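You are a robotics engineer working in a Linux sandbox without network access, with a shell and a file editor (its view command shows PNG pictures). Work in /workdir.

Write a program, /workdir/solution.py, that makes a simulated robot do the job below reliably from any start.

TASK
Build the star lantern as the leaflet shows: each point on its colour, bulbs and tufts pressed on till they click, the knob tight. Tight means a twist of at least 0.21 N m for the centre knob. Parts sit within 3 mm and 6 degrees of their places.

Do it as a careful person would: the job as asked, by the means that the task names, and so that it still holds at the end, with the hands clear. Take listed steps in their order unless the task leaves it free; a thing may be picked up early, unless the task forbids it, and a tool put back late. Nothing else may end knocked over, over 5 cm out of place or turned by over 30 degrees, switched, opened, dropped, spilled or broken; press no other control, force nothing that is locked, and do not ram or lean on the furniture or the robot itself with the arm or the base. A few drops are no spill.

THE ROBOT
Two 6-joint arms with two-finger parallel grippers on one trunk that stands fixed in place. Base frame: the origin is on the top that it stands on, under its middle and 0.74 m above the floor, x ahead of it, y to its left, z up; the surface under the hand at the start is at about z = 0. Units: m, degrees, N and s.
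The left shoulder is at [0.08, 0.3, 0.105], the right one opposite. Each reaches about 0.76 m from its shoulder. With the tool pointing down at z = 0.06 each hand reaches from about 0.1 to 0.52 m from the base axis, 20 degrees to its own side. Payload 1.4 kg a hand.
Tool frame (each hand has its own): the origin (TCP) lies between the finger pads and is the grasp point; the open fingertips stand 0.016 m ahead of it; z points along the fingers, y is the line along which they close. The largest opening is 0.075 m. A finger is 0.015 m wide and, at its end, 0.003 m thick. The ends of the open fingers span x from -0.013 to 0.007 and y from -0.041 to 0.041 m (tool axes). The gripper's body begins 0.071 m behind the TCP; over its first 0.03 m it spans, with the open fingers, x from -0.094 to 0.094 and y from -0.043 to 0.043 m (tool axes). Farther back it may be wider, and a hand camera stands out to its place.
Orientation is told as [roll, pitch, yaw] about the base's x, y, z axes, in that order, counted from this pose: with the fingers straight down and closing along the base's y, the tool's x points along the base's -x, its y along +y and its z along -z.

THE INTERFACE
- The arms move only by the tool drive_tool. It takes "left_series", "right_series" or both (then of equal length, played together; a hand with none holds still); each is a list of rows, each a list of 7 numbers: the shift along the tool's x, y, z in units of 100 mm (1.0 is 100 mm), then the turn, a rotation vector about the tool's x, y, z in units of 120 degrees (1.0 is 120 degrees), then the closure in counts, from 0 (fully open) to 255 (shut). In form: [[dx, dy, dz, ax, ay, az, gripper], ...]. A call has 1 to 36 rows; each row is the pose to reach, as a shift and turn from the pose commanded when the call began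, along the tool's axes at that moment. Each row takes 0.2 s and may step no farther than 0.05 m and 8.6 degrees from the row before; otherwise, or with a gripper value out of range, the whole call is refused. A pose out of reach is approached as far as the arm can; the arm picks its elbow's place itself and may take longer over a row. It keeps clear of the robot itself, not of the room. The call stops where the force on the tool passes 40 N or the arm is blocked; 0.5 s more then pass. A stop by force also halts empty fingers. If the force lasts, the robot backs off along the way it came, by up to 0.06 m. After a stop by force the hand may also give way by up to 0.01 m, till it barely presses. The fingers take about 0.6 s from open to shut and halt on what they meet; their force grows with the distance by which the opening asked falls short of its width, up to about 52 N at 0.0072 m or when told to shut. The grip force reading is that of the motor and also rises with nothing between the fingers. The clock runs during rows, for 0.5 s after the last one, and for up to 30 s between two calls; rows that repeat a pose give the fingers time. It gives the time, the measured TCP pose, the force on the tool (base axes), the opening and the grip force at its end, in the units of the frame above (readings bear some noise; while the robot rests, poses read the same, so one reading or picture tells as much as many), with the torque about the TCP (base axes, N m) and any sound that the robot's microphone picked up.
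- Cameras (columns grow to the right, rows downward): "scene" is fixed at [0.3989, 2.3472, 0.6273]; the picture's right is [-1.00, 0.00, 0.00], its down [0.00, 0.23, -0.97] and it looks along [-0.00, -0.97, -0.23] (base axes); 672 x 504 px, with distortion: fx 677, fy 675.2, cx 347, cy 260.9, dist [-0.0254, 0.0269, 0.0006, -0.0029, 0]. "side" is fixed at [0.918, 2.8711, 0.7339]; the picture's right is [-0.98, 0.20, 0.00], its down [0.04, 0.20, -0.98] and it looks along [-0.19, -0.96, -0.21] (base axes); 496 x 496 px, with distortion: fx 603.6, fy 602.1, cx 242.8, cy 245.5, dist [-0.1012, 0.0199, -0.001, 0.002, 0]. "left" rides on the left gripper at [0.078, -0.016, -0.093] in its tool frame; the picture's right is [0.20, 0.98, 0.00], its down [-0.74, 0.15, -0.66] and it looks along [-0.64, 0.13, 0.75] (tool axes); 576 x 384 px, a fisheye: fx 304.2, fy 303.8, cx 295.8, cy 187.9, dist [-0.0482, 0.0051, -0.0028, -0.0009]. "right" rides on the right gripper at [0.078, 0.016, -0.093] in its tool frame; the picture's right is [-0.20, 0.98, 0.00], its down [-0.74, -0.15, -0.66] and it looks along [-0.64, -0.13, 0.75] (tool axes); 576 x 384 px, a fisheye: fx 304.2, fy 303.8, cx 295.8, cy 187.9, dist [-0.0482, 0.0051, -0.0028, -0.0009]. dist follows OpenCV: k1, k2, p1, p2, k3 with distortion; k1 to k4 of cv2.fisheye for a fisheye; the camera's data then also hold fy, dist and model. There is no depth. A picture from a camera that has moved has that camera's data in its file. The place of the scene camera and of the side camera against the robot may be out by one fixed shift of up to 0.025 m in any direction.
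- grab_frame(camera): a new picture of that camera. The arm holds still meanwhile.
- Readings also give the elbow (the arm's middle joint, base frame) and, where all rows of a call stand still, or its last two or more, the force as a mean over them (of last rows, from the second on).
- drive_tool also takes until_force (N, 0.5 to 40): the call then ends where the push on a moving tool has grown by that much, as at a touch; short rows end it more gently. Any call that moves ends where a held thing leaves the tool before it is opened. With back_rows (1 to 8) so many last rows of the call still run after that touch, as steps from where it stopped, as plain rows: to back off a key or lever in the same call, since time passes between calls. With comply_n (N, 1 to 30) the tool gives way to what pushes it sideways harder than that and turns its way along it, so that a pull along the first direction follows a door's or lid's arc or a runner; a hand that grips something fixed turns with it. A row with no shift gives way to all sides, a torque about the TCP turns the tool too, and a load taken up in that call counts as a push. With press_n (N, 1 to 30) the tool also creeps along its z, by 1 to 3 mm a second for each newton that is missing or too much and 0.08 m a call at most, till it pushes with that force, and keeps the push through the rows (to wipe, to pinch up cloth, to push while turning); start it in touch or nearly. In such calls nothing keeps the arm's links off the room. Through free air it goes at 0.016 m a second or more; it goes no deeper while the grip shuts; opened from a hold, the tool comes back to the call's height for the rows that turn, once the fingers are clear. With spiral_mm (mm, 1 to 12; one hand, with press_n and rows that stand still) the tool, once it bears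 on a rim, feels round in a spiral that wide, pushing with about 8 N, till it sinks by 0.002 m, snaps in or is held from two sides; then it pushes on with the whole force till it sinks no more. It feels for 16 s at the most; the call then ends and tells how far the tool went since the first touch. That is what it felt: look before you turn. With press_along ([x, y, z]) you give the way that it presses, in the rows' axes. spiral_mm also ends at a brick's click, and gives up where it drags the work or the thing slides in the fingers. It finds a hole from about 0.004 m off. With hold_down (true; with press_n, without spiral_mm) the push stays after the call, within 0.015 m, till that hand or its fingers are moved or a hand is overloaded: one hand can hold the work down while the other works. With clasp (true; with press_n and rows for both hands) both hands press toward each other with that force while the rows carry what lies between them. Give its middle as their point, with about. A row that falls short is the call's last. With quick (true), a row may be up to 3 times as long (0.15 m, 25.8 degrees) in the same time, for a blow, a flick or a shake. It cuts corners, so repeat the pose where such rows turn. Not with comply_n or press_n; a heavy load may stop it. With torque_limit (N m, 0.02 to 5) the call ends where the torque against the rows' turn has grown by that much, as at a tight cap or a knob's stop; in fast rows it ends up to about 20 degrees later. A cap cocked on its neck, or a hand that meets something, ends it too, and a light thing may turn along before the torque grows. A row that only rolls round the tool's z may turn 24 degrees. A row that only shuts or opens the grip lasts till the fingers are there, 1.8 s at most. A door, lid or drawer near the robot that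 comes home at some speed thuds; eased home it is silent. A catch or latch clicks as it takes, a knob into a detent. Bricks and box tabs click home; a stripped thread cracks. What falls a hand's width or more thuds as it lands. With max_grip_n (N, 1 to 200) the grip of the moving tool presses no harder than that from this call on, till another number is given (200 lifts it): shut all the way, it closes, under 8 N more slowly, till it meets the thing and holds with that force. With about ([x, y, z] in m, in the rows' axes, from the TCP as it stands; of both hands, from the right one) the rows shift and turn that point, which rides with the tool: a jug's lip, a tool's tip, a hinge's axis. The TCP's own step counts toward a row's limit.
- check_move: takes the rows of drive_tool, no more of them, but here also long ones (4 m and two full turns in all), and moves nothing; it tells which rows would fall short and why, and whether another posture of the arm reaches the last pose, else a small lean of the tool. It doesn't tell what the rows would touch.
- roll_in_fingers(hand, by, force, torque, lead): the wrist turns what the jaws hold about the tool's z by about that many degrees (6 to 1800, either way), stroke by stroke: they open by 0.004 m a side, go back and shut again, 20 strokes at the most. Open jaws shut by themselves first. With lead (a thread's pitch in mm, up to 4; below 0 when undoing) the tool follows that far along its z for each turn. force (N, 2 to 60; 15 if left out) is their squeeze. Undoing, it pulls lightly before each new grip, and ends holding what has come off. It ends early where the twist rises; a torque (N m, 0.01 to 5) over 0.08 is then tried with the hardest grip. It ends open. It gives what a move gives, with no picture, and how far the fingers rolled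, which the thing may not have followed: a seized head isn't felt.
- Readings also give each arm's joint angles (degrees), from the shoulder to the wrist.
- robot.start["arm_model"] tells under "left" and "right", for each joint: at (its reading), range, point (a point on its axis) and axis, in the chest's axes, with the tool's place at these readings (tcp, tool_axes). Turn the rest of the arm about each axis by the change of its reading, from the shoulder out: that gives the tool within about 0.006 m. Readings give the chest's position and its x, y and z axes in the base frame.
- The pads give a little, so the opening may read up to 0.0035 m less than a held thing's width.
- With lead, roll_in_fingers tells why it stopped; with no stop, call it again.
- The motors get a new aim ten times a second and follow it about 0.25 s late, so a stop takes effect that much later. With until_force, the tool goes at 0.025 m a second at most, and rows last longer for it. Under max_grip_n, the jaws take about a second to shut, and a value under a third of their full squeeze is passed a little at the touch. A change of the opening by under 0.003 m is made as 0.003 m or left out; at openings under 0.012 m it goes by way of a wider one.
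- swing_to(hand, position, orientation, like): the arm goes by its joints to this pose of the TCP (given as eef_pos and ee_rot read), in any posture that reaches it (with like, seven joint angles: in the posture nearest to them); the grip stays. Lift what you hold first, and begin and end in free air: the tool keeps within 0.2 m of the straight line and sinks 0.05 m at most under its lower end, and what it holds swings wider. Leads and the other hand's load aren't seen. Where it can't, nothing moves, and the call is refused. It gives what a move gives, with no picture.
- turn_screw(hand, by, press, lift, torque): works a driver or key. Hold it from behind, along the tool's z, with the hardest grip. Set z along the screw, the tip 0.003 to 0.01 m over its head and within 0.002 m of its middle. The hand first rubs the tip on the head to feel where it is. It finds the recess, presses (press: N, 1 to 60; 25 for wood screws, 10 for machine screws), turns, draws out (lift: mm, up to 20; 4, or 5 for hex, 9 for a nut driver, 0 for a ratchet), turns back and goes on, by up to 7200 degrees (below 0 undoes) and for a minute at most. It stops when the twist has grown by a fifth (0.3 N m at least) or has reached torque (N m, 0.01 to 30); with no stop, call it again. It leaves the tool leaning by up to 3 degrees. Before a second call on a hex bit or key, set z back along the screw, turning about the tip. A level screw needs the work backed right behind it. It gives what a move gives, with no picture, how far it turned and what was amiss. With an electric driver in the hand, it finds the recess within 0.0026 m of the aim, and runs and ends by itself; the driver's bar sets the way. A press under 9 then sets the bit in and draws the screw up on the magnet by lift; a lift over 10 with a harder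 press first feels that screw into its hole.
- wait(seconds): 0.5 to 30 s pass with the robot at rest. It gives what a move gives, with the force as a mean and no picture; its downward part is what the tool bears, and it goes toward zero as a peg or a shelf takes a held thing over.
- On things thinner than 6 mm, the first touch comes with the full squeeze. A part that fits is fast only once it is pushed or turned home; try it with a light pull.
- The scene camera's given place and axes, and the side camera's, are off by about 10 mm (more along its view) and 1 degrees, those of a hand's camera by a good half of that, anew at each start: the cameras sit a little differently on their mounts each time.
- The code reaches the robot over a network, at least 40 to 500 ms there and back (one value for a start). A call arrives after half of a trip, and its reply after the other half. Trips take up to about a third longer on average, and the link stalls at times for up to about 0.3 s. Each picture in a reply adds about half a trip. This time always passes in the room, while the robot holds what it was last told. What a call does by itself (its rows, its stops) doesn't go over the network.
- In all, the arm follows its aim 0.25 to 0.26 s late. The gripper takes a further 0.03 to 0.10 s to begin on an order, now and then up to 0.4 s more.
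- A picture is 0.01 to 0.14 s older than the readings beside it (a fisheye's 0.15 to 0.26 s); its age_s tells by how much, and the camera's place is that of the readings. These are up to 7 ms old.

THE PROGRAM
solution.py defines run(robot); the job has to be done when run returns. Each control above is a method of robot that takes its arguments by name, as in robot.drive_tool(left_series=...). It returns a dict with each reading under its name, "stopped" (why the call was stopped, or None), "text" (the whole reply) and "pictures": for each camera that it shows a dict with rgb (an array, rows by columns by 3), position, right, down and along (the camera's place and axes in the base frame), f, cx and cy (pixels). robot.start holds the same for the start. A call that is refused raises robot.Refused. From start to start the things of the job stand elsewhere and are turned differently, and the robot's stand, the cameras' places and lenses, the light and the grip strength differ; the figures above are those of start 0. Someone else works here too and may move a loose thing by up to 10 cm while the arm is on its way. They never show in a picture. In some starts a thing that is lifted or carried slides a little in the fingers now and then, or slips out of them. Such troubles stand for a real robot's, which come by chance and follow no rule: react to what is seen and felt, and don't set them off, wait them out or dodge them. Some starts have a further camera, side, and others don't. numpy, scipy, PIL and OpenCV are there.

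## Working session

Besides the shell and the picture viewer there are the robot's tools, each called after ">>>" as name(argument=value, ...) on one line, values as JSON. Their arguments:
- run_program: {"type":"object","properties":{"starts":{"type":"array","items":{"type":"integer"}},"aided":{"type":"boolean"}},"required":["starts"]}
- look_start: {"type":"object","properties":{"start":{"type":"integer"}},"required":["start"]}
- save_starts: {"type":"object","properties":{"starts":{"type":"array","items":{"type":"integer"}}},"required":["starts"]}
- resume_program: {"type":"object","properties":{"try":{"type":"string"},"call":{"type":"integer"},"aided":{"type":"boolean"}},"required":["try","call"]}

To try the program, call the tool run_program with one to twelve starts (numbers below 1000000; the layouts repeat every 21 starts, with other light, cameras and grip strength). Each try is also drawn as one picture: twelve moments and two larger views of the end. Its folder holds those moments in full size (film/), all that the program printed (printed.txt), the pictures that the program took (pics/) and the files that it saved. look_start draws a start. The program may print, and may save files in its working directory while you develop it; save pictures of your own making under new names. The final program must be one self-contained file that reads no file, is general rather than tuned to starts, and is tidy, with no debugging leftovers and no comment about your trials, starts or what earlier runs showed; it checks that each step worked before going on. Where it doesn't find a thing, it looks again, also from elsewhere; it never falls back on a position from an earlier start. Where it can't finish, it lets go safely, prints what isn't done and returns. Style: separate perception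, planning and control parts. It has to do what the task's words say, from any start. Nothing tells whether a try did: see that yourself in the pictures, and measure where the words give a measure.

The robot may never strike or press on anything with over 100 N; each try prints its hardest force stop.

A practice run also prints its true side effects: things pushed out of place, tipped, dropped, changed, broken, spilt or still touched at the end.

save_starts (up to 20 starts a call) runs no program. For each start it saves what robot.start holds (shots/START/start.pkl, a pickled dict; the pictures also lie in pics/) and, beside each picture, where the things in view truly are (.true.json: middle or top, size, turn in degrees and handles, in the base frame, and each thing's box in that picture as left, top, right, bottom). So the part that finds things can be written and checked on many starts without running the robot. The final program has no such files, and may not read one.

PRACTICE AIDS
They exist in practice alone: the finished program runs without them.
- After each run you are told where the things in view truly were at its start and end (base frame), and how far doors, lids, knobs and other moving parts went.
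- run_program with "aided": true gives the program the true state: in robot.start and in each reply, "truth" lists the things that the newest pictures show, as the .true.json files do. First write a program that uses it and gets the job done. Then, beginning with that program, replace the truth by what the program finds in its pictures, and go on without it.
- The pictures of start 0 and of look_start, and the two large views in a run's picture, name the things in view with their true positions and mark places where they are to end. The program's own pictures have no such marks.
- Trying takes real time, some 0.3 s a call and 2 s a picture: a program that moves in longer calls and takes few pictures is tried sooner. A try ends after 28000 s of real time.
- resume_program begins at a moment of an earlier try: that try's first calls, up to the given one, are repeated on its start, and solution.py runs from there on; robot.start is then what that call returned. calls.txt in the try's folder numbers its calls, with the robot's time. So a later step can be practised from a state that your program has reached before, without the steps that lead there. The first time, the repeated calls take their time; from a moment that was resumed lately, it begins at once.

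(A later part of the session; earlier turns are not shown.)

```bash
cd /workdir && cat parts/68_skills.py
```

```text
# =============================================================================
# Handling the parts
# =============================================================================

HELD_SPREAD = np.array([1.0 * MM, 0.3 * MM, 0.6 * MM, 0.4 * DEG, 1.0 * DEG, 1.5 * DEG])
SET_SPREAD = np.array([2 * MM, 2 * MM, 0.5 * MM, 0.3 * DEG, 0.3 * DEG, 2 * DEG])
# The rims that each kind has to pass on the way down: height above its seat and the aim's tolerance (mm).
RIMS = {"bulb": [(10, 0.6)], "tuft": [(10.2, 0.6)], "point": [(50, 1.5), (7, 1.0)], "rosette": [(24.2, 0.6)], "knob": [(7, 0.6)]}
# Where to try for a hole in turn, ahead of the hand and to its left (mm).
TRIALS = ((0, 0), (0, 0), (-1.6, 0), (1.6, 0), (0, 1.6), (0, -1.6), (-3.2, 0), (3.2, 0))
CLICK_FORCES = (10, 16, 22, 27, 32, 36, 39, 39)
DRAWING_FORCE = 3
THREAD_PITCH, TIGHT, SNUG = 1.25 * MM, 0.36, 0.08


class Hands:
    """Picks parts up, sets them down and mounts them."""

    def __init__(self, rig):
        self.rig, self.world, self.frame = rig, rig.world, rig.frame

    @staticmethod
    def grips(arm, thing):
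        return -0.005 < arm.opening - GRIPS[thing.kind][1] * MM < 0.003

    def close_on(self, arm, thing):
        arm.fingers(0, max_grip_n=GRIPS[thing.kind][2])
        log("opening", arm.opening, arm.reply[arm.hand + "_grip_force"])
        if not self.grips(arm, thing):
            arm.fingers(approach_opening(thing.kind))
            raise Trouble(f"the fingers did not close on the {thing.name}")

    def line_up(self, arm, point, goal, tolerance, things, with_yaw=False):
        """Looks and trims until a picture shows that a point of the tool will come down as in the pose goal()."""
        for slack in (1, 1, 1.5, 2, 3):
            self.rig.look(arm, *things)
            log("miss", arm.miss(point(), goal(), with_yaw) * 1000)
            if arm.miss(point(), goal(), with_yaw) < slack * tolerance:
                return
            arm.settle(point(), goal(), 0.7 * tolerance, with_yaw)
        raise Trouble("the hand does not line up")

    def grasp(self, arm, thing, grip):
        """Closes the fingers on a thing; returns its pose in the tool's axes."""
        def over(height):
            return shifted(thing.pose @ grip, UP * height)

        clear = thing.shape.height - GRIPS[thing.kind][0] * MM + 0.008
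        arm.closure = closure_for(approach_opening(thing.kind))
        self.rig.approach(arm, lambda: over(clear), thing)
        arm.line(over(clear))
        self.rig.look(arm, thing)
        arm.line(over(0.005))
        self.line_up(arm, lambda: PAD, lambda: over(0), 0.0012, [thing])
        arm.dip(arm.aim(PAD, over(0.0005))[1])
        self.rig.look(arm, thing)
        held = inverse(arm.tool) @ thing.pose
        log("grip off", difference(arm.tool, over(0)) * ([1000] * 3 + [1 / DEG] * 3))
        self.close_on(arm, thing)
        held[1, 3] = 0
        return held

    def pick(self, arm, thing, grip):
        held = self.grasp(arm, thing, grip)
        self.world.put(thing, held, HELD_SPREAD * [1, 1, 1, 1, 1, 1 + 3 * (thing.kind == "point")], arm.hand)
        arm.rise(0.06)
        self.rig.look(arm, thing)
        log("held", difference(thing.pose, inverse(grip)) * ([1000] * 3 + [1 / DEG] * 3))
        if not self.grips(arm, thing):
            raise Trouble(f"the {thing.name} has slipped out")

    def release(self, arm, thing):
        """Lets go and lifts the hand; returns whether a picture shows the thing where it was left."""
        arm.fingers((GRIPS[thing.kind][1] + 14) * MM)
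        arm.rise(0.045)
        return thing in self.rig.look(arm, thing)

    def set_down(self, arm, thing, place):
        def over(height):
            return shifted(place @ inverse(thing.pose), UP * height)

        self.rig.hover(arm, over(0.03))
        self.rig.look(arm, thing)
        arm.line(over(0.006))
        arm.dip(arm.aim(thing.pose[:3, 3], over(-0.004))[1])
        arm.push(thing.pose[:3, 3], over(0), 2)
        arm.rest()
        now = arm.tool @ thing.pose
        log("set down", now[2, 3] * 1000, lean_of(now) / DEG)
        if now[2, 3] > 0.007:
            raise Trouble(f"something lies under the {thing.name}")
        self.world.put(thing, flat_pose(*now[:2, 3], yaw_of(now)), SET_SPREAD)
        self.release(arm, thing)

    def slide_frame(self, arm, handle, grip, shift):
        """Slides the frame over the table by a handle in its middle."""
        centre = self.grasp(arm, handle, grip)[:3, 3]
        arm.line(shifted(arm.tool, shift), free=False)
        arm.rest()
        self.world.put(self.frame, flat_pose(*apply(arm.tool, centre[None])[0, :2], yaw_of(self.frame.pose)), 2 * SET_SPREAD)
        arm.fingers(approach_opening(handle.kind))
        arm.rise(0.045)

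    def draw(self, arm, point, tip, touch, shift):
        """Draws a point over the table with the shut fingers' tip pressed lightly on its top."""
        def over(height):
            return shifted(point.pose @ touch, UP * height)

        arm.closure = closure_for(0)
        self.rig.approach(arm, lambda: over(0.022), point)
        arm.line(over(0.008))
        self.line_up(arm, lambda: tip, lambda: over(0), 0.002, [point])
        arm.dip(arm.aim(tip, over(0))[1])
        arm.push(tip, over(0), DRAWING_FORCE)
        start = arm.tool
        log("touch", (apply(start, tip[None])[0] - point.pose[:3, 3]) * 1000)
        path = np.array([shifted(start, shift * share) for share in np.linspace(0, 1, 20)[1:]])
        arm.follow(arm.calibration.solve(path)[0], load=arm.pressing(tip, DRAWING_FORCE))
        moved = np.diff(apply(np.array([start, arm.tool]), tip[None]), axis=0)[0, 0] * [1, 1, 0]
        log("drawn", shift * 1000, moved * 1000, apply(arm.tool, tip[None])[0, 2] * 1000)
        self.rig.look(arm)  # dev
        self.world.put(point, shifted(point.pose, moved), NEW_SPREAD)
        arm.rise(0.04)
        self.rig.verify(arm, point)

    def off_seat(self, arm, thing, seat):
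        """How far a part lies from a seat on the frame: sideways, upward and in its turn."""
        off = inverse(self.frame.pose @ seat) @ (arm.tool @ thing.pose if thing.holder else thing.pose)
        log_seat(arm, thing, self.frame.pose @ seat)
        return np.hypot(*off[:2, 3]), off[2, 3], lean_of(off) if thing.shape.round else np.linalg.norm(difference(off, pose())[3:])

    def enter(self, arm, thing, seat, aside):
        """Lets a held part down on its seat, aiming aside of it; returns whether it goes in."""
        def over(height):
            return shifted(self.frame.pose @ seat @ inverse(thing.pose), aside + UP * height * MM)

        for rim, tolerance in RIMS[thing.kind]:
            arm.line(over(rim + 5))
            if self.off_seat(arm, thing, seat)[1] > (rim + 15) * MM:
                return False
            self.line_up(arm, lambda: thing.pose[:3, 3], lambda: over(rim - 1), tolerance * MM,
                         [self.frame, thing], not thing.shape.round)
        tip = thing.pose[:3, 3]
        arm.dip(arm.aim(tip, over(rim - 3))[1])
        log_seat(arm, thing, self.frame.pose @ seat, "dipped")
        arm.follow(np.linspace(arm.angles, arm.aim(tip, over(0)), 4)[1:])
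        arm.push(tip, over(0), 4)
        sideways, height, _ = self.off_seat(arm, thing, seat)
        if height < -0.004 or sideways > 0.008:
            raise Trouble(f"the {thing.name} has come down beside its seat")
        if thing.kind == "knob":
            self.stroke(arm, (arm.tool @ thing.pose)[:3, 3], 45 * DEG, 6)
            return self.stays_down(arm)
        if abs(height - rim * MM) < 0.0045 and thing.shape.round:
            self.world.touch(arm.state(), thing, self.frame, height - rim * MM)
        return height < min(0.005, rim * MM / 2)

    @staticmethod
    def stays_down(arm):
        """Whether what the hand grips holds against a light pull."""
        arm.rest()
        start = arm.tool
        arm.line(shifted(start, UP * 0.008), free=False)
        risen = arm.tool[2, 3] - start[2, 3]
        log("risen", risen * 1000)
        arm.line(start, free=False)
        return risen < 0.005

    def click(self, arm, thing, seat, clicks):
        """Presses a part ever harder till the microphone has counted more than so many clicks."""
        tip, goal = thing.pose[:3, 3], self.frame.pose @ seat @ inverse(thing.pose)
        for force in CLICK_FORCES:
            if arm.clicks > clicks:
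                break
            arm.push(tip, goal, force, max_grip_n=max(GRIPS[thing.kind][2], 1.35 * force))
            log("pressed", force, arm.clicks - clicks, arm.reply[arm.hand + "_wrist_force"])
        arm.push(tip, goal, 3)
        if arm.clicks == clicks:
            raise Trouble(f"the {thing.name} does not click")

    def mount(self, arm, thing, seat):
        """Sets a held part on a seat of the frame, makes it fast as its kind needs, and lets go."""
        above = shifted(seat, UP * (RIMS[thing.kind][0][0] + 5) * MM)
        self.rig.approach(arm, lambda: self.frame.pose @ above @ inverse(thing.pose), self.frame, thing)
        axes, clicks = turn(2, bearing(arm.tool[:3, 1]) - np.pi / 2)[:, :2], arm.clicks
        if not any(self.enter(arm, thing, seat, axes @ trial * MM) for trial in TRIALS):
            raise Trouble(f"the {thing.name} does not go on its seat")
        if thing.kind in ("bulb", "tuft"):
            self.click(arm, thing, seat, clicks)
        arm.rest()
        self.world.loosen(self.frame, NUDGE)
        if thing.kind in ("point", "rosette"):
            self.world.put(thing, arm.tool @ thing.pose, SET_SPREAD)
            seen = self.release(arm, thing)
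            sideways, height, turned = self.off_seat(arm, thing, seat)
            log("released", seen)
            if sideways > 0.003 or abs(height) > 0.0035 or turned > 5 * DEG:
                raise Trouble(f"the {thing.name} sits askew")
            self.world.attach(thing, self.frame, seat)
        else:
            self.off_seat(arm, thing, seat)
            self.world.attach(thing, self.frame, shifted(seat, UP * 0.006 * (thing.kind == "knob")))
            self.release(arm, thing)

    @staticmethod
    def stroke(arm, centre, angle, press):
        """Turns the hand clockwise about the upright axis through centre, pressing down there."""
        start = arm.tool
        turns = -np.linspace(0, angle, int(angle / (5 * DEG)) + 2)[1:]
        path = arm.calibration.solve(pose(centre, turn(2, turns)) @ pose(-centre) @ start)[0]
        arm.follow(path, 3, arm.pressing(apply(inverse(start), centre[None])[0], press))

    def turn_knob(self, arm, knob, sweep, twists):
        """Turns the gripped knob by sweep or till it is tight, noting its twists; returns the angle and whether it is."""
        turned = 0.0
        while True:
            resistance = twists[-1] - np.median(twists) if len(twists) > 4 else 0.0
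            if turned > sweep - 4 * DEG or (turned and resistance > TIGHT):
                return turned, resistance > TIGHT
            step, press = (8 * DEG, 14) if resistance > SNUG else (25 * DEG, 8)
            step = min(step, sweep - turned)
            self.stroke(arm, knob.pose[:3, 3], step, press)
            twists.append(arm.twist_about(knob.pose[:3, 3]))
            turned += step

    def tighten(self, arm, knob, pitch, heading, sweep, twists):
        """Screws the knob down stroke by stroke; twists holds what the wrist has felt of it so far."""
        def at(angle, height):
            return pose(knob.pose[:3, 3] + UP * height) @ grip_pose("knob", angle, pitch)

        arm.closure = closure_for(approach_opening("knob"))
        self.rig.approach(arm, lambda: at(heading, 0.025), self.frame, knob)
        arm.line(at(heading, 0.006))
        for _ in range(int(2700 * DEG / sweep)):
            self.world.loosen(self.frame, NUDGE)
            self.line_up(arm, lambda: PAD, lambda: at(heading, 0), 0.001, [self.frame, knob])
            arm.dip(arm.aim(PAD, at(heading, 0.002))[1])
            self.close_on(arm, knob)
            count = len(twists)  # dev
            turned, tight = self.turn_knob(arm, knob, sweep, twists)
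            log("knob", round(turned / DEG), (inverse(self.frame.pose) @ knob.pose)[:3, 3] * 1000, yaw_of(self.frame.pose) / DEG, np.array(twists[count:]))
            lowered = shifted(knob.seat, -UP * THREAD_PITCH * turned / (2 * np.pi))
            self.world.attach(knob, self.frame, max(lowered, SEATS["knob"][0], key=lambda seat: seat[2, 3]))
            arm.rest()
            if tight:
                self.world.loosen(knob, np.r_[0, 0, 2 * MM, 0, 0, 0])
                if self.release(arm, knob) and self.off_seat(arm, knob, SEATS["knob"][0])[1] > 0.003:
                    raise Trouble("the knob binds before it is down")
                return
            arm.fingers(approach_opening("knob"))
            arm.follow(arm.calibration.solve(np.array([at(angle, 0.006) for angle in heading - np.linspace(turned, 0, 30)[1:]]))[0])
        raise Trouble("the knob does not get tight")

    def back_off(self, arm):
        """Lifts the hand clear after a trouble; returns the part that has slipped out of it, if any."""
        thing = self.rig.held(arm)
        with suppress(Trouble):
            arm.rest()
            if thing is None and arm.closure == CLOSURES[0]:
                arm.fingers(arm.opening + 0.016)
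            arm.rise(np.clip(0.13 - arm.tool[2, 3], 0.005, 0.07))
        return thing if thing and not self.grips(arm, thing) else None
```

```bash
cd /workdir && cat parts/70_task.py
```

```text
# =============================================================================
# The job
# =============================================================================

STEPS = (["bulb"] * 5 + [f"{colour} point" for colour in ("yellow", "red", "white", "blue", "green")]
         + ["rosette", "knob", "tightening"] + ["tuft"] * 5)
TRIES, AWKWARD = 20, 10.5


def kit():
    things = [Thing("frame", frame_shape()), Thing("leaflet", leaflet_shape()), Thing("block", block_shape())]
    things += [Thing("point", point_shape(colour), colour) for colour in ARM_COLOURS]
    things += [Thing("rosette", rosette_shape()), Thing("knob", knob_shape())]
    return things + [Thing(kind, shape) for kind, shape in (("tuft", tuft_shape()), ("bulb", bulb_shape())) for _ in range(5)]


class Builder:
    """Takes the leaflet's steps in their order, and each again after a trouble."""

    def __init__(self, rig):
        self.rig, self.world, self.frame, self.hands = rig, rig.world, rig.frame, Hands(rig)
        self.steps, self.twists = list(STEPS), []
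        self.part = self.seat = self.transfer = None
        self.failed, self.last_seen = [], {}

    def loose(self, name):
        return [thing for thing in self.world.things if thing.name == name and thing not in self.frame.mounted]

    def free_seats(self, name):
        used = [part.seat[:2, 3] for part in self.frame.mounted if part.name == name]
        return [seat for seat in SEATS[name] if all(np.linalg.norm(seat[:2, 3] - other) > 0.01 for other in used)]

    def choose(self, name):
        """The loose part of this name that is the easiest to mount next, and its seat."""
        parts, seats = [thing for thing in self.loose(name) if thing.pose is not None], self.free_seats(name)

        def costs(thing, place):
            return np.array([grip_costs(room, thing.kind, place).min(1) for room in self.rig.rooms_for(thing).values()])

        sources = np.array([costs(part, part.pose) for part in parts])
        targets = np.array([costs(parts[0], self.frame.pose @ seat) for seat in seats])
        table = (sources[:, None] + targets).min((2, 3)).clip(None, 50)
        order = min(itertools.permutations(range(len(seats)), len(parts)), key=lambda o: (table[range(len(o)), o] ** 2).sum())
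        first = table[range(len(order)), order].argmin()
        return parts[first], seats[order[first]]

    def locate(self, name):
        """Looks for the frame and for the loose parts of a name, if they are not known."""
        for kind in dict.fromkeys(("frame", name)):
            things = self.loose(kind)
            unknown = [thing for thing in things if thing.pose is None]
            if unknown and (kind in self.last_seen or unknown == things):
                look_for(self.rig, unknown, self.last_seen.pop(kind, None))

    def take_arm(self, hand):
        """The arm that is to work, once the other one is out of its way."""
        self.rig.park(self.rig.other(self.rig.arms[hand]))
        return self.rig.arms[hand]

    def lose(self, thing):
        """Gives up the place of a thing, to look for it round there."""
        self.last_seen[thing.name] = (self.rig.arms[thing.holder].tool if thing.holder else thing.pose)[:3, 3]
        for other in self.loose(thing.name) if thing.kind == "bulb" and not thing.holder else [thing]:
            self.world.forget(other)

    def bring_frame_nearer(self):
        """Slides the frame toward an arm if it stands far off and there is room; returns whether it did."""
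        shift = plan_frame_shift(self.world, self.frame)
        handle = [self.frame, *(part for part in self.frame.mounted if part.kind in ("rosette", "knob"))][-1]
        plan = None if shift is None else plan_slide(self.rig.rooms_for(handle), handle.kind, handle.pose, shift)
        if plan:
            log("== slide", plan[0], self.frame.pose[:2, 3], shift * 1000)
            self.hands.slide_frame(self.take_arm(plan[0]), handle, plan[1], shift)
            self.lose(self.frame)
        return plan is not None

    def bring_point_nearer(self, point):
        """Draws a far point toward an arm if there is room; returns whether it did."""
        places = nearer_places(self.world, self.rig.rooms_for(point), point)
        plan = plan_draw(places, self.rig.rooms_for(point, opening=2 * MM), point)
        if plan:
            log("== draw", plan[0], point.pose[:2, 3], plan[3] * 1000)
            self.hands.draw(self.take_arm(plan[0]), point, *plan[1:])
        return plan is not None

    def fetch(self, name):
        """Picks up the next part of a name, unless something has first to be brought nearer."""
        if not self.failed and self.bring_frame_nearer():
            return
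        self.part, self.seat = self.choose(name)
        self.transfer = plan_transfer(self.world, self.rig.rooms_for(self.part), self.part, self.frame.pose @ self.seat, self.failed)
        if self.part.kind == "point" and (self.transfer is None or self.transfer.cost > AWKWARD) and self.bring_point_nearer(self.part):
            return
        if self.transfer is None:
            raise Trouble(f"the {name} is out of reach")
        arm = self.take_arm(self.transfer.hand)
        log("==", name, arm.hand, "cost", round(self.transfer.cost, 1), "pitch", round(self.transfer.pitch / DEG), self.part.pose[:2, 3], "" if self.transfer.staging is None else self.transfer.staging[:2, 3])
        self.hands.pick(arm, self.part, self.transfer.grip)

    def deliver(self):
        """Takes the held part to its seat; to the table instead if it is to be gripped anew."""
        part, staging = self.part, self.transfer.staging
        arm = self.take_arm(part.holder)
        target = self.frame.pose @ self.seat if staging is None else staging
        place = easiest_turn(self.rig.rooms_for(part)[arm.hand], part, target, staging is None)
        if place is None or self.failed.count(self.transfer) > 1 + (part.kind == "bulb"):
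            self.put_away(arm, part)
        elif staging is None:
            self.hands.mount(arm, part, inverse(self.frame.pose) @ place)
        else:
            self.hands.set_down(arm, part, place)

    def put_away(self, arm, part):
        place = easiest_spot(self.world, self.rig.rooms_for(part)[arm.hand], part)
        if place is None:
            raise Trouble(f"there is no place to put the {part.name} down")
        self.hands.set_down(arm, part, place)

    def tighten(self):
        knob = next(part for part in self.frame.mounted if part.kind == "knob")
        stroke = plan_stroke(self.rig.rooms_for(knob), knob)
        if stroke is None:
            raise Trouble("no hand can turn the knob")
        log("== tighten", stroke[0], np.array(stroke[1:]) / DEG)
        self.hands.tighten(self.take_arm(stroke[0]), knob, *stroke[1:], self.twists)

    def recover(self, trouble):
        """Gets the hands clear and gives up the places of things that have gone."""
        log("!! TROUBLE", trouble)
        gone = [trouble.thing] if isinstance(trouble, Missing) else []
        if not gone and self.transfer:
            self.failed.append(self.transfer)
        for arm in self.rig.arms.values():
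            if np.abs(arm.angles - PARKED).max() > 8 * DEG:
                gone += filter(None, [self.hands.back_off(arm)])
        for thing in gone:
            self.lose(thing)

    def take_step(self, name):
        left = len(self.loose(name))
        self.failed, self.transfer = [], None
        for _ in range(TRIES):
            try:
                self.locate(name)
                if name == "tightening":
                    return self.tighten()
                if self.part and self.part.holder:
                    self.deliver()
                else:
                    self.fetch(name)
            except Trouble as trouble:
                self.recover(trouble)
            if len(self.loose(name)) < left:
                return None
        raise Trouble(f"the {name} fails again and again")

    def build(self):
        while self.steps:
            self.take_step(self.steps[0])
            self.steps.pop(0)
            log_step(self)

    def let_go(self):
        """Puts down what a hand still holds and takes both hands away from the work."""
        for arm in self.rig.arms.values():
            with suppress(Trouble, self.rig.robot.Refused):
                if self.rig.held(arm):
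                    self.put_away(arm, self.rig.held(arm))
            with suppress(Trouble, self.rig.robot.Refused):
                self.rig.park(arm)


def run(robot):
    builder = Builder(Rig(robot, World(kit())))
    try:
        look_round(builder.rig)
        builder.build()
    except (Trouble, robot.Refused) as trouble:
        print(f"Giving up: {trouble}. Not done: {', '.join(builder.steps)}.")
    else:
        print("The lantern is built.")
    finally:
        builder.let_go()
```

```bash
cd /workdir && cat parts/60_control.py parts/65_rig.py parts/67_survey.py
```

```text
# =============================================================================
# Control
# =============================================================================

FRICTION = np.array([0.45, 0.22, 0.62, 0.68, 0.75, 0.75]) * DEG
FRICTION_PER_LOAD = np.array([0, 0.127, 0.093, 0.28, 0.28, 0]) * DEG
AIM_SCATTER = np.array([0.4, 0.6, 0.8, 0.5, 0.3, 0.3]) * DEG
OPENINGS, CLOSURES = (0, 0.008, 0.016, 0.028, 0.04, 0.057, 0.075), (255, 230, 200, 160, 120, 60, 0)
ROW_SHIFT, ROW_TURN, MOST_ROWS = 0.046, 8 * DEG, 36


class Trouble(Exception):
    """A step did not go as planned."""


class Missing(Trouble):
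    """A thing is not where it was."""

    def __init__(self, thing):
        super().__init__(f"the {thing.name} is not where it was")
        self.thing = thing


def friction(weight):
    """How far a joint's command has to lead before the joint moves."""
    return FRICTION + FRICTION_PER_LOAD * np.abs(weight)


def closure_for(opening):
    return float(np.interp(opening, OPENINGS, CLOSURES))


class Arm:
    """Drives one arm by its joints, with the friction and the give of each allowed for."""

    def __init__(self, robot, hand, world):
        self.robot, self.hand, self.world = robot, hand, world
        self.calibration, self.chain = world.arms[hand], CHAINS[hand]
        self.command = self.joints_in(robot.start)
        self.links = self.command - give(-gravity(self.chain, self.command))
        self.closure, self.clicks = 0, 0
        self.drag = np.zeros((3, 6))
        self.read(robot.start)

    def joints_in(self, reply):
        rot = Rotation.from_euler("xyz", reply[f"{self.hand}_ee_rot"], degrees=True).as_matrix() @ DOWN
        return self.chain.solve(pose(reply[f"{self.hand}_eef_pos"], rot))[0]

    def read(self, reply):
        """Takes in a reply; a link stays where it was for as long as the slack of its joint allows."""
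        self.reply, self.motors, self.opening = reply, self.joints_in(reply), reply[f"{self.hand}_opening"]
        self.clicks += any(line.startswith("heard:") and ("snap" in line or "click" in line) for line in reply["text"].splitlines())
        weight, lead = gravity(self.chain, self.motors), self.command - self.motors
        limit = np.maximum(friction(weight), np.abs(lead) - AIM_SCATTER)
        most, least = (give(STIFFNESS * np.clip(lead + s * AIM_SCATTER, -limit, limit) - weight) for s in (1, -1))
        self.links = np.clip(self.links, self.motors - most, self.motors - least)
        self.world.follow(self.hand, self.motors)

    @property
    def angles(self):
        return self.motors + self.calibration.lead(self.motors - self.links)

    @property
    def tool(self):
        return self.calibration.tool(self.angles)

    def state(self, picture=None):
        return View(self.hand, picture, self.motors, self.motors - self.links, self.opening)

    def view(self):
        return self.state(Picture(self.robot.grab_frame(camera=self.hand)["pictures"][self.hand]))

    def twist_about(self, point):
        """The torque on the tool about the upright axis through a point."""
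        force, torque = (self.reply[f"{self.hand}_wrist_{name}"] for name in ("force", "torque"))
        return torque[2] + np.cross(self.tool[:3, 3] - point, force)[2]

    def rows(self, start, commands):
        """The rows of one call that lead from the command start through these commands."""
        moves = inverse(self.chain.tool(start)) @ self.chain.tool(np.array(commands))
        turns = Rotation.from_matrix(moves[:, :3, :3]).as_rotvec() / (120 * DEG)
        return {f"{self.hand}_series": np.c_[moves[:, :3, 3] * 10, turns, np.full(len(moves), self.closure)].tolist()}

    def steps_between(self, a, b, speed=1.0):
        """How many rows it takes from one set of joint values to another."""
        tools = self.chain.tool(np.linspace(a, b, 9))
        steps = np.array([difference(p, q) for p, q in itertools.pairwise(tools)]).reshape(-1, 2, 3)
        return int((8 * np.linalg.norm(steps, axis=2) / (ROW_SHIFT, ROW_TURN)).max() / speed) + 1

    def drive(self, commands, **options):
        """Plays joint commands, a row each."""
        commands = np.clip(commands, self.chain.low + DEG / 2, self.chain.high - DEG / 2)
        commands = np.vstack([np.linspace(a, b, self.steps_between(a, b) + 1)[1:]
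                              for a, b in itertools.pairwise([self.command, *commands])])
        for part in np.array_split(commands, (len(commands) - 1) // MOST_ROWS + 1):
            reply = self.robot.drive_tool(**self.rows(self.command, part), **options)
            self.command = self.joints_in(reply) if reply["stopped"] else part[-1]
            self.read(reply)
            if reply["stopped"]:
                log("STOP", reply["stopped"])
                self.regain()
                raise Trouble(reply["stopped"])

    def regain(self):
        """Makes the robot's commanded pose the one where the arm stands."""
        self.command = self.motors
        with suppress(self.robot.Refused):
            self.read(self.robot.swing_to(hand=self.hand, position=list(self.reply[f"{self.hand}_eef_pos"]),
                                          orientation=list(self.reply[f"{self.hand}_ee_rot"])))

    def command_for(self, angles, sense=0, load=0.0):
        """The command that brings the links to angles, each moving in its sense, against a load on the joints."""
        weight = gravity(self.chain, angles)
        lead = sense * (friction(weight) + self.drag[sense, range(6)]) + load / STIFFNESS
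        return angles - self.calibration.lead(give(STIFFNESS * lead - weight)) + lead

    def follow(self, path, hold=2, load=lambda angles: 0.0, free=False):
        """Carries the links through path, a row for each of its points; a move through free air teaches their friction."""
        at, commands = self.angles, []
        for angles in path:
            sense = np.where(np.abs(angles - at) > 0.02 * DEG, np.sign(angles - at), 0).astype(int)
            at = np.where(sense, angles, at)
            commands.append(self.command_for(at, sense, load(at)))
        before = self.angles  # dev
        self.drive(commands + commands[-1:] * hold)
        log_move(self, before, at, sense, free)
        if free:
            shortfall = np.clip(sense * (at - self.angles), -0.6 * DEG, 0.6 * DEG)
            self.drag[sense, range(6)] = np.clip(self.drag[sense, range(6)] + 0.2 * shortfall, -0.4 * DEG, 1.2 * DEG)

    def travel(self, waypoints, speed=0.8):
        path = np.vstack([np.linspace(a, b, self.steps_between(a, b, speed) + 1)[1:] for a, b in itertools.pairwise(waypoints)])
        self.follow(path, free=True)
        if np.any(np.abs(self.command - self.motors) > friction(gravity(self.chain, self.motors)) + 2.5 * DEG):
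            log("SHORT", (self.command - self.motors) / DEG)
            self.regain()

    def line(self, goal, free=True):
        """Moves the tool straight to a pose."""
        start = self.tool
        twist = difference(goal, start)
        count = int(max(np.linalg.norm(twist[:3]) / 0.008, np.linalg.norm(twist[3:]) / (4 * DEG))) + 2
        self.follow(self.calibration.solve(np.array([nudged(start, twist * s) for s in np.arange(1, count + 1) / count]))[0], free=free)

    def aim(self, point, goal, with_yaw=False):
        """Joint values at which a point of the tool lies as in the tool pose goal, by shoulder and wrist alone."""
        angles, target = self.angles, apply(goal, point[None])[0]
        axes, joints = ([0, 1, 2, 5], [1, 3, 4, 5]) if with_yaw else ([0, 1, 2], [1, 3, 4])
        for _ in range(3):
            tool = self.calibration.tool(angles)
            miss = np.r_[target - apply(tool, point[None])[0], difference(goal, tool)[3:]]
            slopes = self.chain.jacobian(angles, apply(self.chain.tool(angles), point[None])[0])
            angles[joints] += np.linalg.solve(slopes[axes][:, joints], miss[axes])
        return angles

    def miss(self, point, goal, with_yaw=False):
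        """How far off its goal the point would come down by the shoulder alone."""
        step = (self.aim(point, goal, with_yaw) - self.angles)[3:]
        slopes = self.chain.jacobian(self.angles, apply(self.chain.tool(self.angles), point[None])[0])[:, 3:]
        return np.linalg.norm(np.r_[slopes[:2] @ step, with_yaw * 0.05 * slopes[5] @ step])

    def settle(self, point, goal, tolerance, with_yaw=False):
        """Trims the wrist until the shoulder alone will bring the point down on its goal."""
        for _ in range(14):
            if self.miss(point, goal, with_yaw) < tolerance:
                return True
            step = (self.aim(point, goal, with_yaw) - self.angles) * [0, 0, 0, 1, 1, 1]
            step[np.abs(step) * [0, 0, 0, 0.22, 0.17, 0.07] < tolerance / 2] = 0
            before = self.angles  # dev
            self.follow([self.angles + 0.85 * step], free=True)
            log("trim", step[3:] / DEG, (self.angles - before) / DEG, level=2)
        return False

    def dip(self, shoulder, rows=3):
        """Turns the shoulder alone to an angle."""
        self.follow(np.linspace(self.angles, self.angles + (shoulder - self.angles[1]) * np.eye(6)[1], rows + 1)[1:])

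    def pressing(self, point, force):
        """The joint torques, by posture, with which a point of the tool pushes straight down."""
        return lambda angles: -force * self.chain.jacobian(angles, apply(self.chain.tool(angles), point[None])[0])[2]

    def push(self, point, goal, force, **options):
        """Pushes down with a point of the tool, where the tool pose goal has it. A stop only ends the push."""
        angles = self.aim(point, goal)
        with suppress(Trouble):
            self.drive([self.command_for(angles, 0, self.pressing(point, force)(angles))] * 3, **options)

    def rise(self, height):
        """Lifts the tool straight up, by as much of a height as the arm can."""
        tools = np.array([shifted(self.tool, UP * height * share) for share in (1, 0.75, 0.5, 0.25)])
        self.line(tools[(self.calibration.solve(tools)[1] > 0).argmax()])

    def rest(self):
        self.drive([self.command_for(self.angles)] * 3)

    def fingers(self, opening, **options):
        """Sets the fingers while the links stay where they are."""
        self.closure = closure_for(opening)
        self.drive([self.command_for(self.angles)] * 6, **options)


PARKED = np.array([0, -35, 105, 70, 0, 0]) * DEG
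TRAVEL_FLOOR, SEARCH_FLOOR = 0.02, 0.07
NUDGE = np.array([MM, MM, 0, 0, 0, 0.5 * DEG])


class Rig:
    """Both arms among the things: moves that keep clear, and looks that keep the world up to date."""

    def __init__(self, robot, world):
        self.robot, self.world = robot, world
        self.arms = {hand: Arm(robot, hand, world) for hand in CHAINS}
        self.frame, self.leaflet, self.block = (next(t for t in world.things if t.kind == k) for k in ("frame", "leaflet", "block"))
        self.rng = np.random.default_rng(0)
        self.samples, self.view = {}, None

    def other(self, arm):
        return next(other for other in self.arms.values() if other is not arm)

    def held(self, arm):
        return next((thing for thing in self.world.things if thing.holder == arm.hand), None)

    def room(self, arm, floor=TRAVEL_FLOOR):
        other, held = self.other(arm), self.held(arm)
        balls = arm_balls(other.chain, other.angles, hand_balls(other.chain.side, other.opening, coarse=True))
        return Room(self.world, arm.hand, arm.opening, balls, held and load_balls(held, held.pose), floor=floor)

    def go(self, arm, choices, floor=TRAVEL_FLOOR):
        """Takes the arm to the first of these joint values that it finds a way to."""
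        room = self.room(arm, floor)
        for angles in choices[:4]:
            route = room.route(arm.angles, angles, self.rng)
            if route is not None:
                arm.travel(route)
                return
        raise Trouble("there is no free way for the arm")

    def hover(self, arm, tool):
        """Takes the hand to a little above a tool pose."""
        angles, margins = arm.calibration.solve(np.array([shifted(tool, UP * h) for h in (0.04, 0.025, 0.012, 0)]))
        self.go(arm, angles[(margins > DEG) & (self.room(arm).body_gap(angles) > 0)])

    def face(self, arm, thing, sample):
        """Turns the arm's camera on a thing; sample is a view by it with the hand as it is."""
        self.go(arm, lookouts_on(self.world, self.room(arm, SEARCH_FLOOR), sample, arm.angles, thing, self.rng), SEARCH_FLOOR)

    def look(self, arm, *things):
        """Takes a picture and fits these things and the lantern in it; returns those that it bears out."""
        self.view = arm.view()
        landmarks = [t for t in self.frame.landmarks if t.pose is not None and expected(self.world, self.view, t)]
        return [thing for thing in dict.fromkeys((*landmarks, *things)) if track(self.world, self.view, thing)]

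    def verify(self, arm, thing, *others):
        """Makes sure that a thing is where it is thought to be, if need be from elsewhere; returns whether the arm has stayed."""
        for attempt in range(3):
            if attempt:
                self.face(arm, thing, self.view)
            self.world.loosen(thing, NUDGE / 2 if thing is self.frame and not attempt else 4 * NUDGE)
            if set(self.look(arm, thing, *others)) & set(thing.landmarks):
                return not attempt
        raise Missing(thing)

    def approach(self, arm, tool, thing, *others):
        """Takes the hand over the pose tool() and makes sure of the thing there."""
        self.hover(arm, tool())
        if not self.verify(arm, thing, *others):
            self.hover(arm, tool())

    def park(self, arm):
        if np.abs(arm.angles - PARKED).max() > 8 * DEG:
            self.go(arm, [PARKED])

    def rooms_for(self, thing, opening=None):
        """Each arm's room for handling a thing while the other arm is parked."""
        rooms = {}
        for hand, arm in self.arms.items():
            other = self.other(arm).chain
            balls = arm_balls(other, PARKED, hand_balls(other.side, 0, coarse=True))
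            rooms[hand] = Room(self.world, hand, opening or approach_opening(thing.kind), balls, ignore=[thing])
        return rooms


# =============================================================================
# Looking round
# =============================================================================

class Survey:
    """Finds things by looking where the table has not been seen well yet."""

    def __init__(self, rig, area=AREA):
        self.rig, self.world, self.area = rig, rig.world, area
        self.cells = table_grid((area[0][1] - area[0][0]) / 28, area) + UP * 0.02
        self.seen = np.zeros(len(self.cells))
        self.views, self.doubts = [], 0

    def take(self, arm):
        """Takes a picture; it also has to show the frame at its place, once that is known."""
        view, frame = arm.view(), self.rig.frame
        self.views = self.views[-23:] + [view]
        self.seen = np.maximum(self.seen, sight(self.world, view, self.world.camera(view), self.cells))
        if frame.pose is not None:
            agreed, refused = confirm(self.world, [view], frame)
            self.doubts = 0 if agreed else self.doubts + (refused > 0)
            if self.doubts > 1:
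                raise Missing(frame)
        return view

    def interest(self):
        """How much each cell is worth a look: nothing behind the wall, under the frame or out of reach."""
        worth = ~taken(self.world, self.cells, [t for t in self.world.things if t.kind not in ("frame", "leaflet")])
        worth &= np.hypot(self.cells[:, 0] - 0.06, np.abs(self.cells[:, 1]) - 0.3) < 0.85
        if self.rig.leaflet.pose is not None:
            worth &= apply(inverse(self.rig.leaflet.pose), self.cells)[:, 0] < 0.2
        centre = (0.4, 0.1) if self.rig.frame.pose is None else self.rig.frame.pose[:2, 3]
        return worth * np.clip((0.7 - np.linalg.norm(self.cells[:, :2] - centre, axis=1)) / 0.2, 0.05, 1)

    def explore(self, arms):
        """Takes the one picture that shows the most that is new."""
        offers, interest = [], self.interest()
        for arm in arms:
            angles, cameras = lookouts(self.rig.room(arm, SEARCH_FLOOR), self.rig.rng)
            gains = (sight(self.world, self.rig.samples[arm.hand], cameras[:250], self.cells) - self.seen).clip(0) @ interest
            gains /= effort(arm.angles, angles[:250])
            offers.append((gains.max(initial=0), arm, angles[np.argsort(-gains)]))
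        _, arm, choices = max(offers, key=lambda offer: offer[0])
        with suppress(Trouble):
            self.rig.go(arm, choices, SEARCH_FLOOR)
        return self.take(arm)

    def find_large(self, thing, arms, tries):
        """Looks for the frame or the leaflet, in one picture after another."""
        for view in self.views[::-1] + [None] * tries:
            if find(self.world, [view or self.explore(arms)], [thing], self.area):
                return True
            if view is None and (self.interest() @ (self.seen > 0.2)) > 0.9 * self.interest().sum():
                self.seen *= 0.3
        return False

    def find_small(self, things, arms, batches):
        """Looks for the parts, with more pictures for as long as one is missing."""
        for count in batches:
            for _ in range(count):
                self.explore(arms)
            for name in dict.fromkeys(thing.name for thing in things):
                find(self.world, self.views, [thing for thing in things if thing.name == name], self.area)
            if all(thing.pose is not None for thing in things):
                return True
            self.seen *= 0.5
        return False

    def calibrate(self, arm, count):
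        """Learns an arm's errors from pictures of the frame taken in different postures."""
        for _ in range(count):
            self.rig.face(arm, self.rig.frame, self.rig.samples[arm.hand])
            self.take(arm)
        self.rig.go(arm, [PARKED], SEARCH_FLOOR)


def place_block(rig):
    """The block lies under the row of bulbs."""
    row = np.array([t.pose[:2, 3] for t in rig.world.things if t.kind == "bulb" and t.pose is not None and t.seat is None])
    if len(row) > 1:
        direction = np.linalg.svd(row - row.mean(0))[2][0]
        rig.world.put(rig.block, flat_pose(*row.mean(0), bearing(direction)), np.zeros(6))


def find_all(rig, survey):
    world, arms = rig.world, list(rig.arms.values())
    for thing in (rig.frame, rig.leaflet):
        if not survey.find_large(thing, arms, 24):
            raise Trouble(f"the {thing.name} is not to be seen")
    for arm in arms:
        survey.calibrate(arm, 5)
    world.loosen(rig.leaflet, NEW_SPREAD)
    confirm(world, survey.views, rig.leaflet)
    survey.find_small([thing for thing in world.things if thing.name in SEATS], arms, (9, 5, 5, 5, 5))
    place_block(rig)
    for thing in world.things:
        thing.home = None if thing.pose is None else thing.pose[:3, 3]


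def look_round(rig):
    """Calibrates both arms and finds all things; begins anew if the frame is moved meanwhile."""
    survey = Survey(rig)
    for arm in rig.arms.values():
        rig.samples[arm.hand] = survey.take(arm)
        rig.world.fit_mount(rig.samples[arm.hand])
    for arm in rig.arms.values():
        arm.travel([arm.angles, PARKED])
    for _ in range(3):
        with suppress(Missing):
            return find_all(rig, survey)
        log("!! frame moved in survey")
        survey = Survey(rig)
        for thing in rig.world.things:
            if thing is not rig.leaflet:
                rig.world.forget(thing)
    return find_all(rig, survey)


def look_for(rig, things, near=None):
    """Finds things of one kind anew: first round a place, then on the whole table."""
    arms = list(rig.arms.values())
    for area in ([near[:2, None] + [-0.14, 0.14]] if near is not None else []) + [AREA]:
        survey = Survey(rig, area)
        if things[0] is rig.frame:
            found = survey.find_large(rig.frame, arms, 10)
        else:
            found = survey.find_small(things, arms, (12, 8, 8) if area is AREA else (3, 3))
        if found:
            break
    if things[0].kind == "bulb":
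        place_block(rig)
    if all(thing.pose is None for thing in things):
        raise Trouble(f"the {things[0].name} is not to be seen")
```

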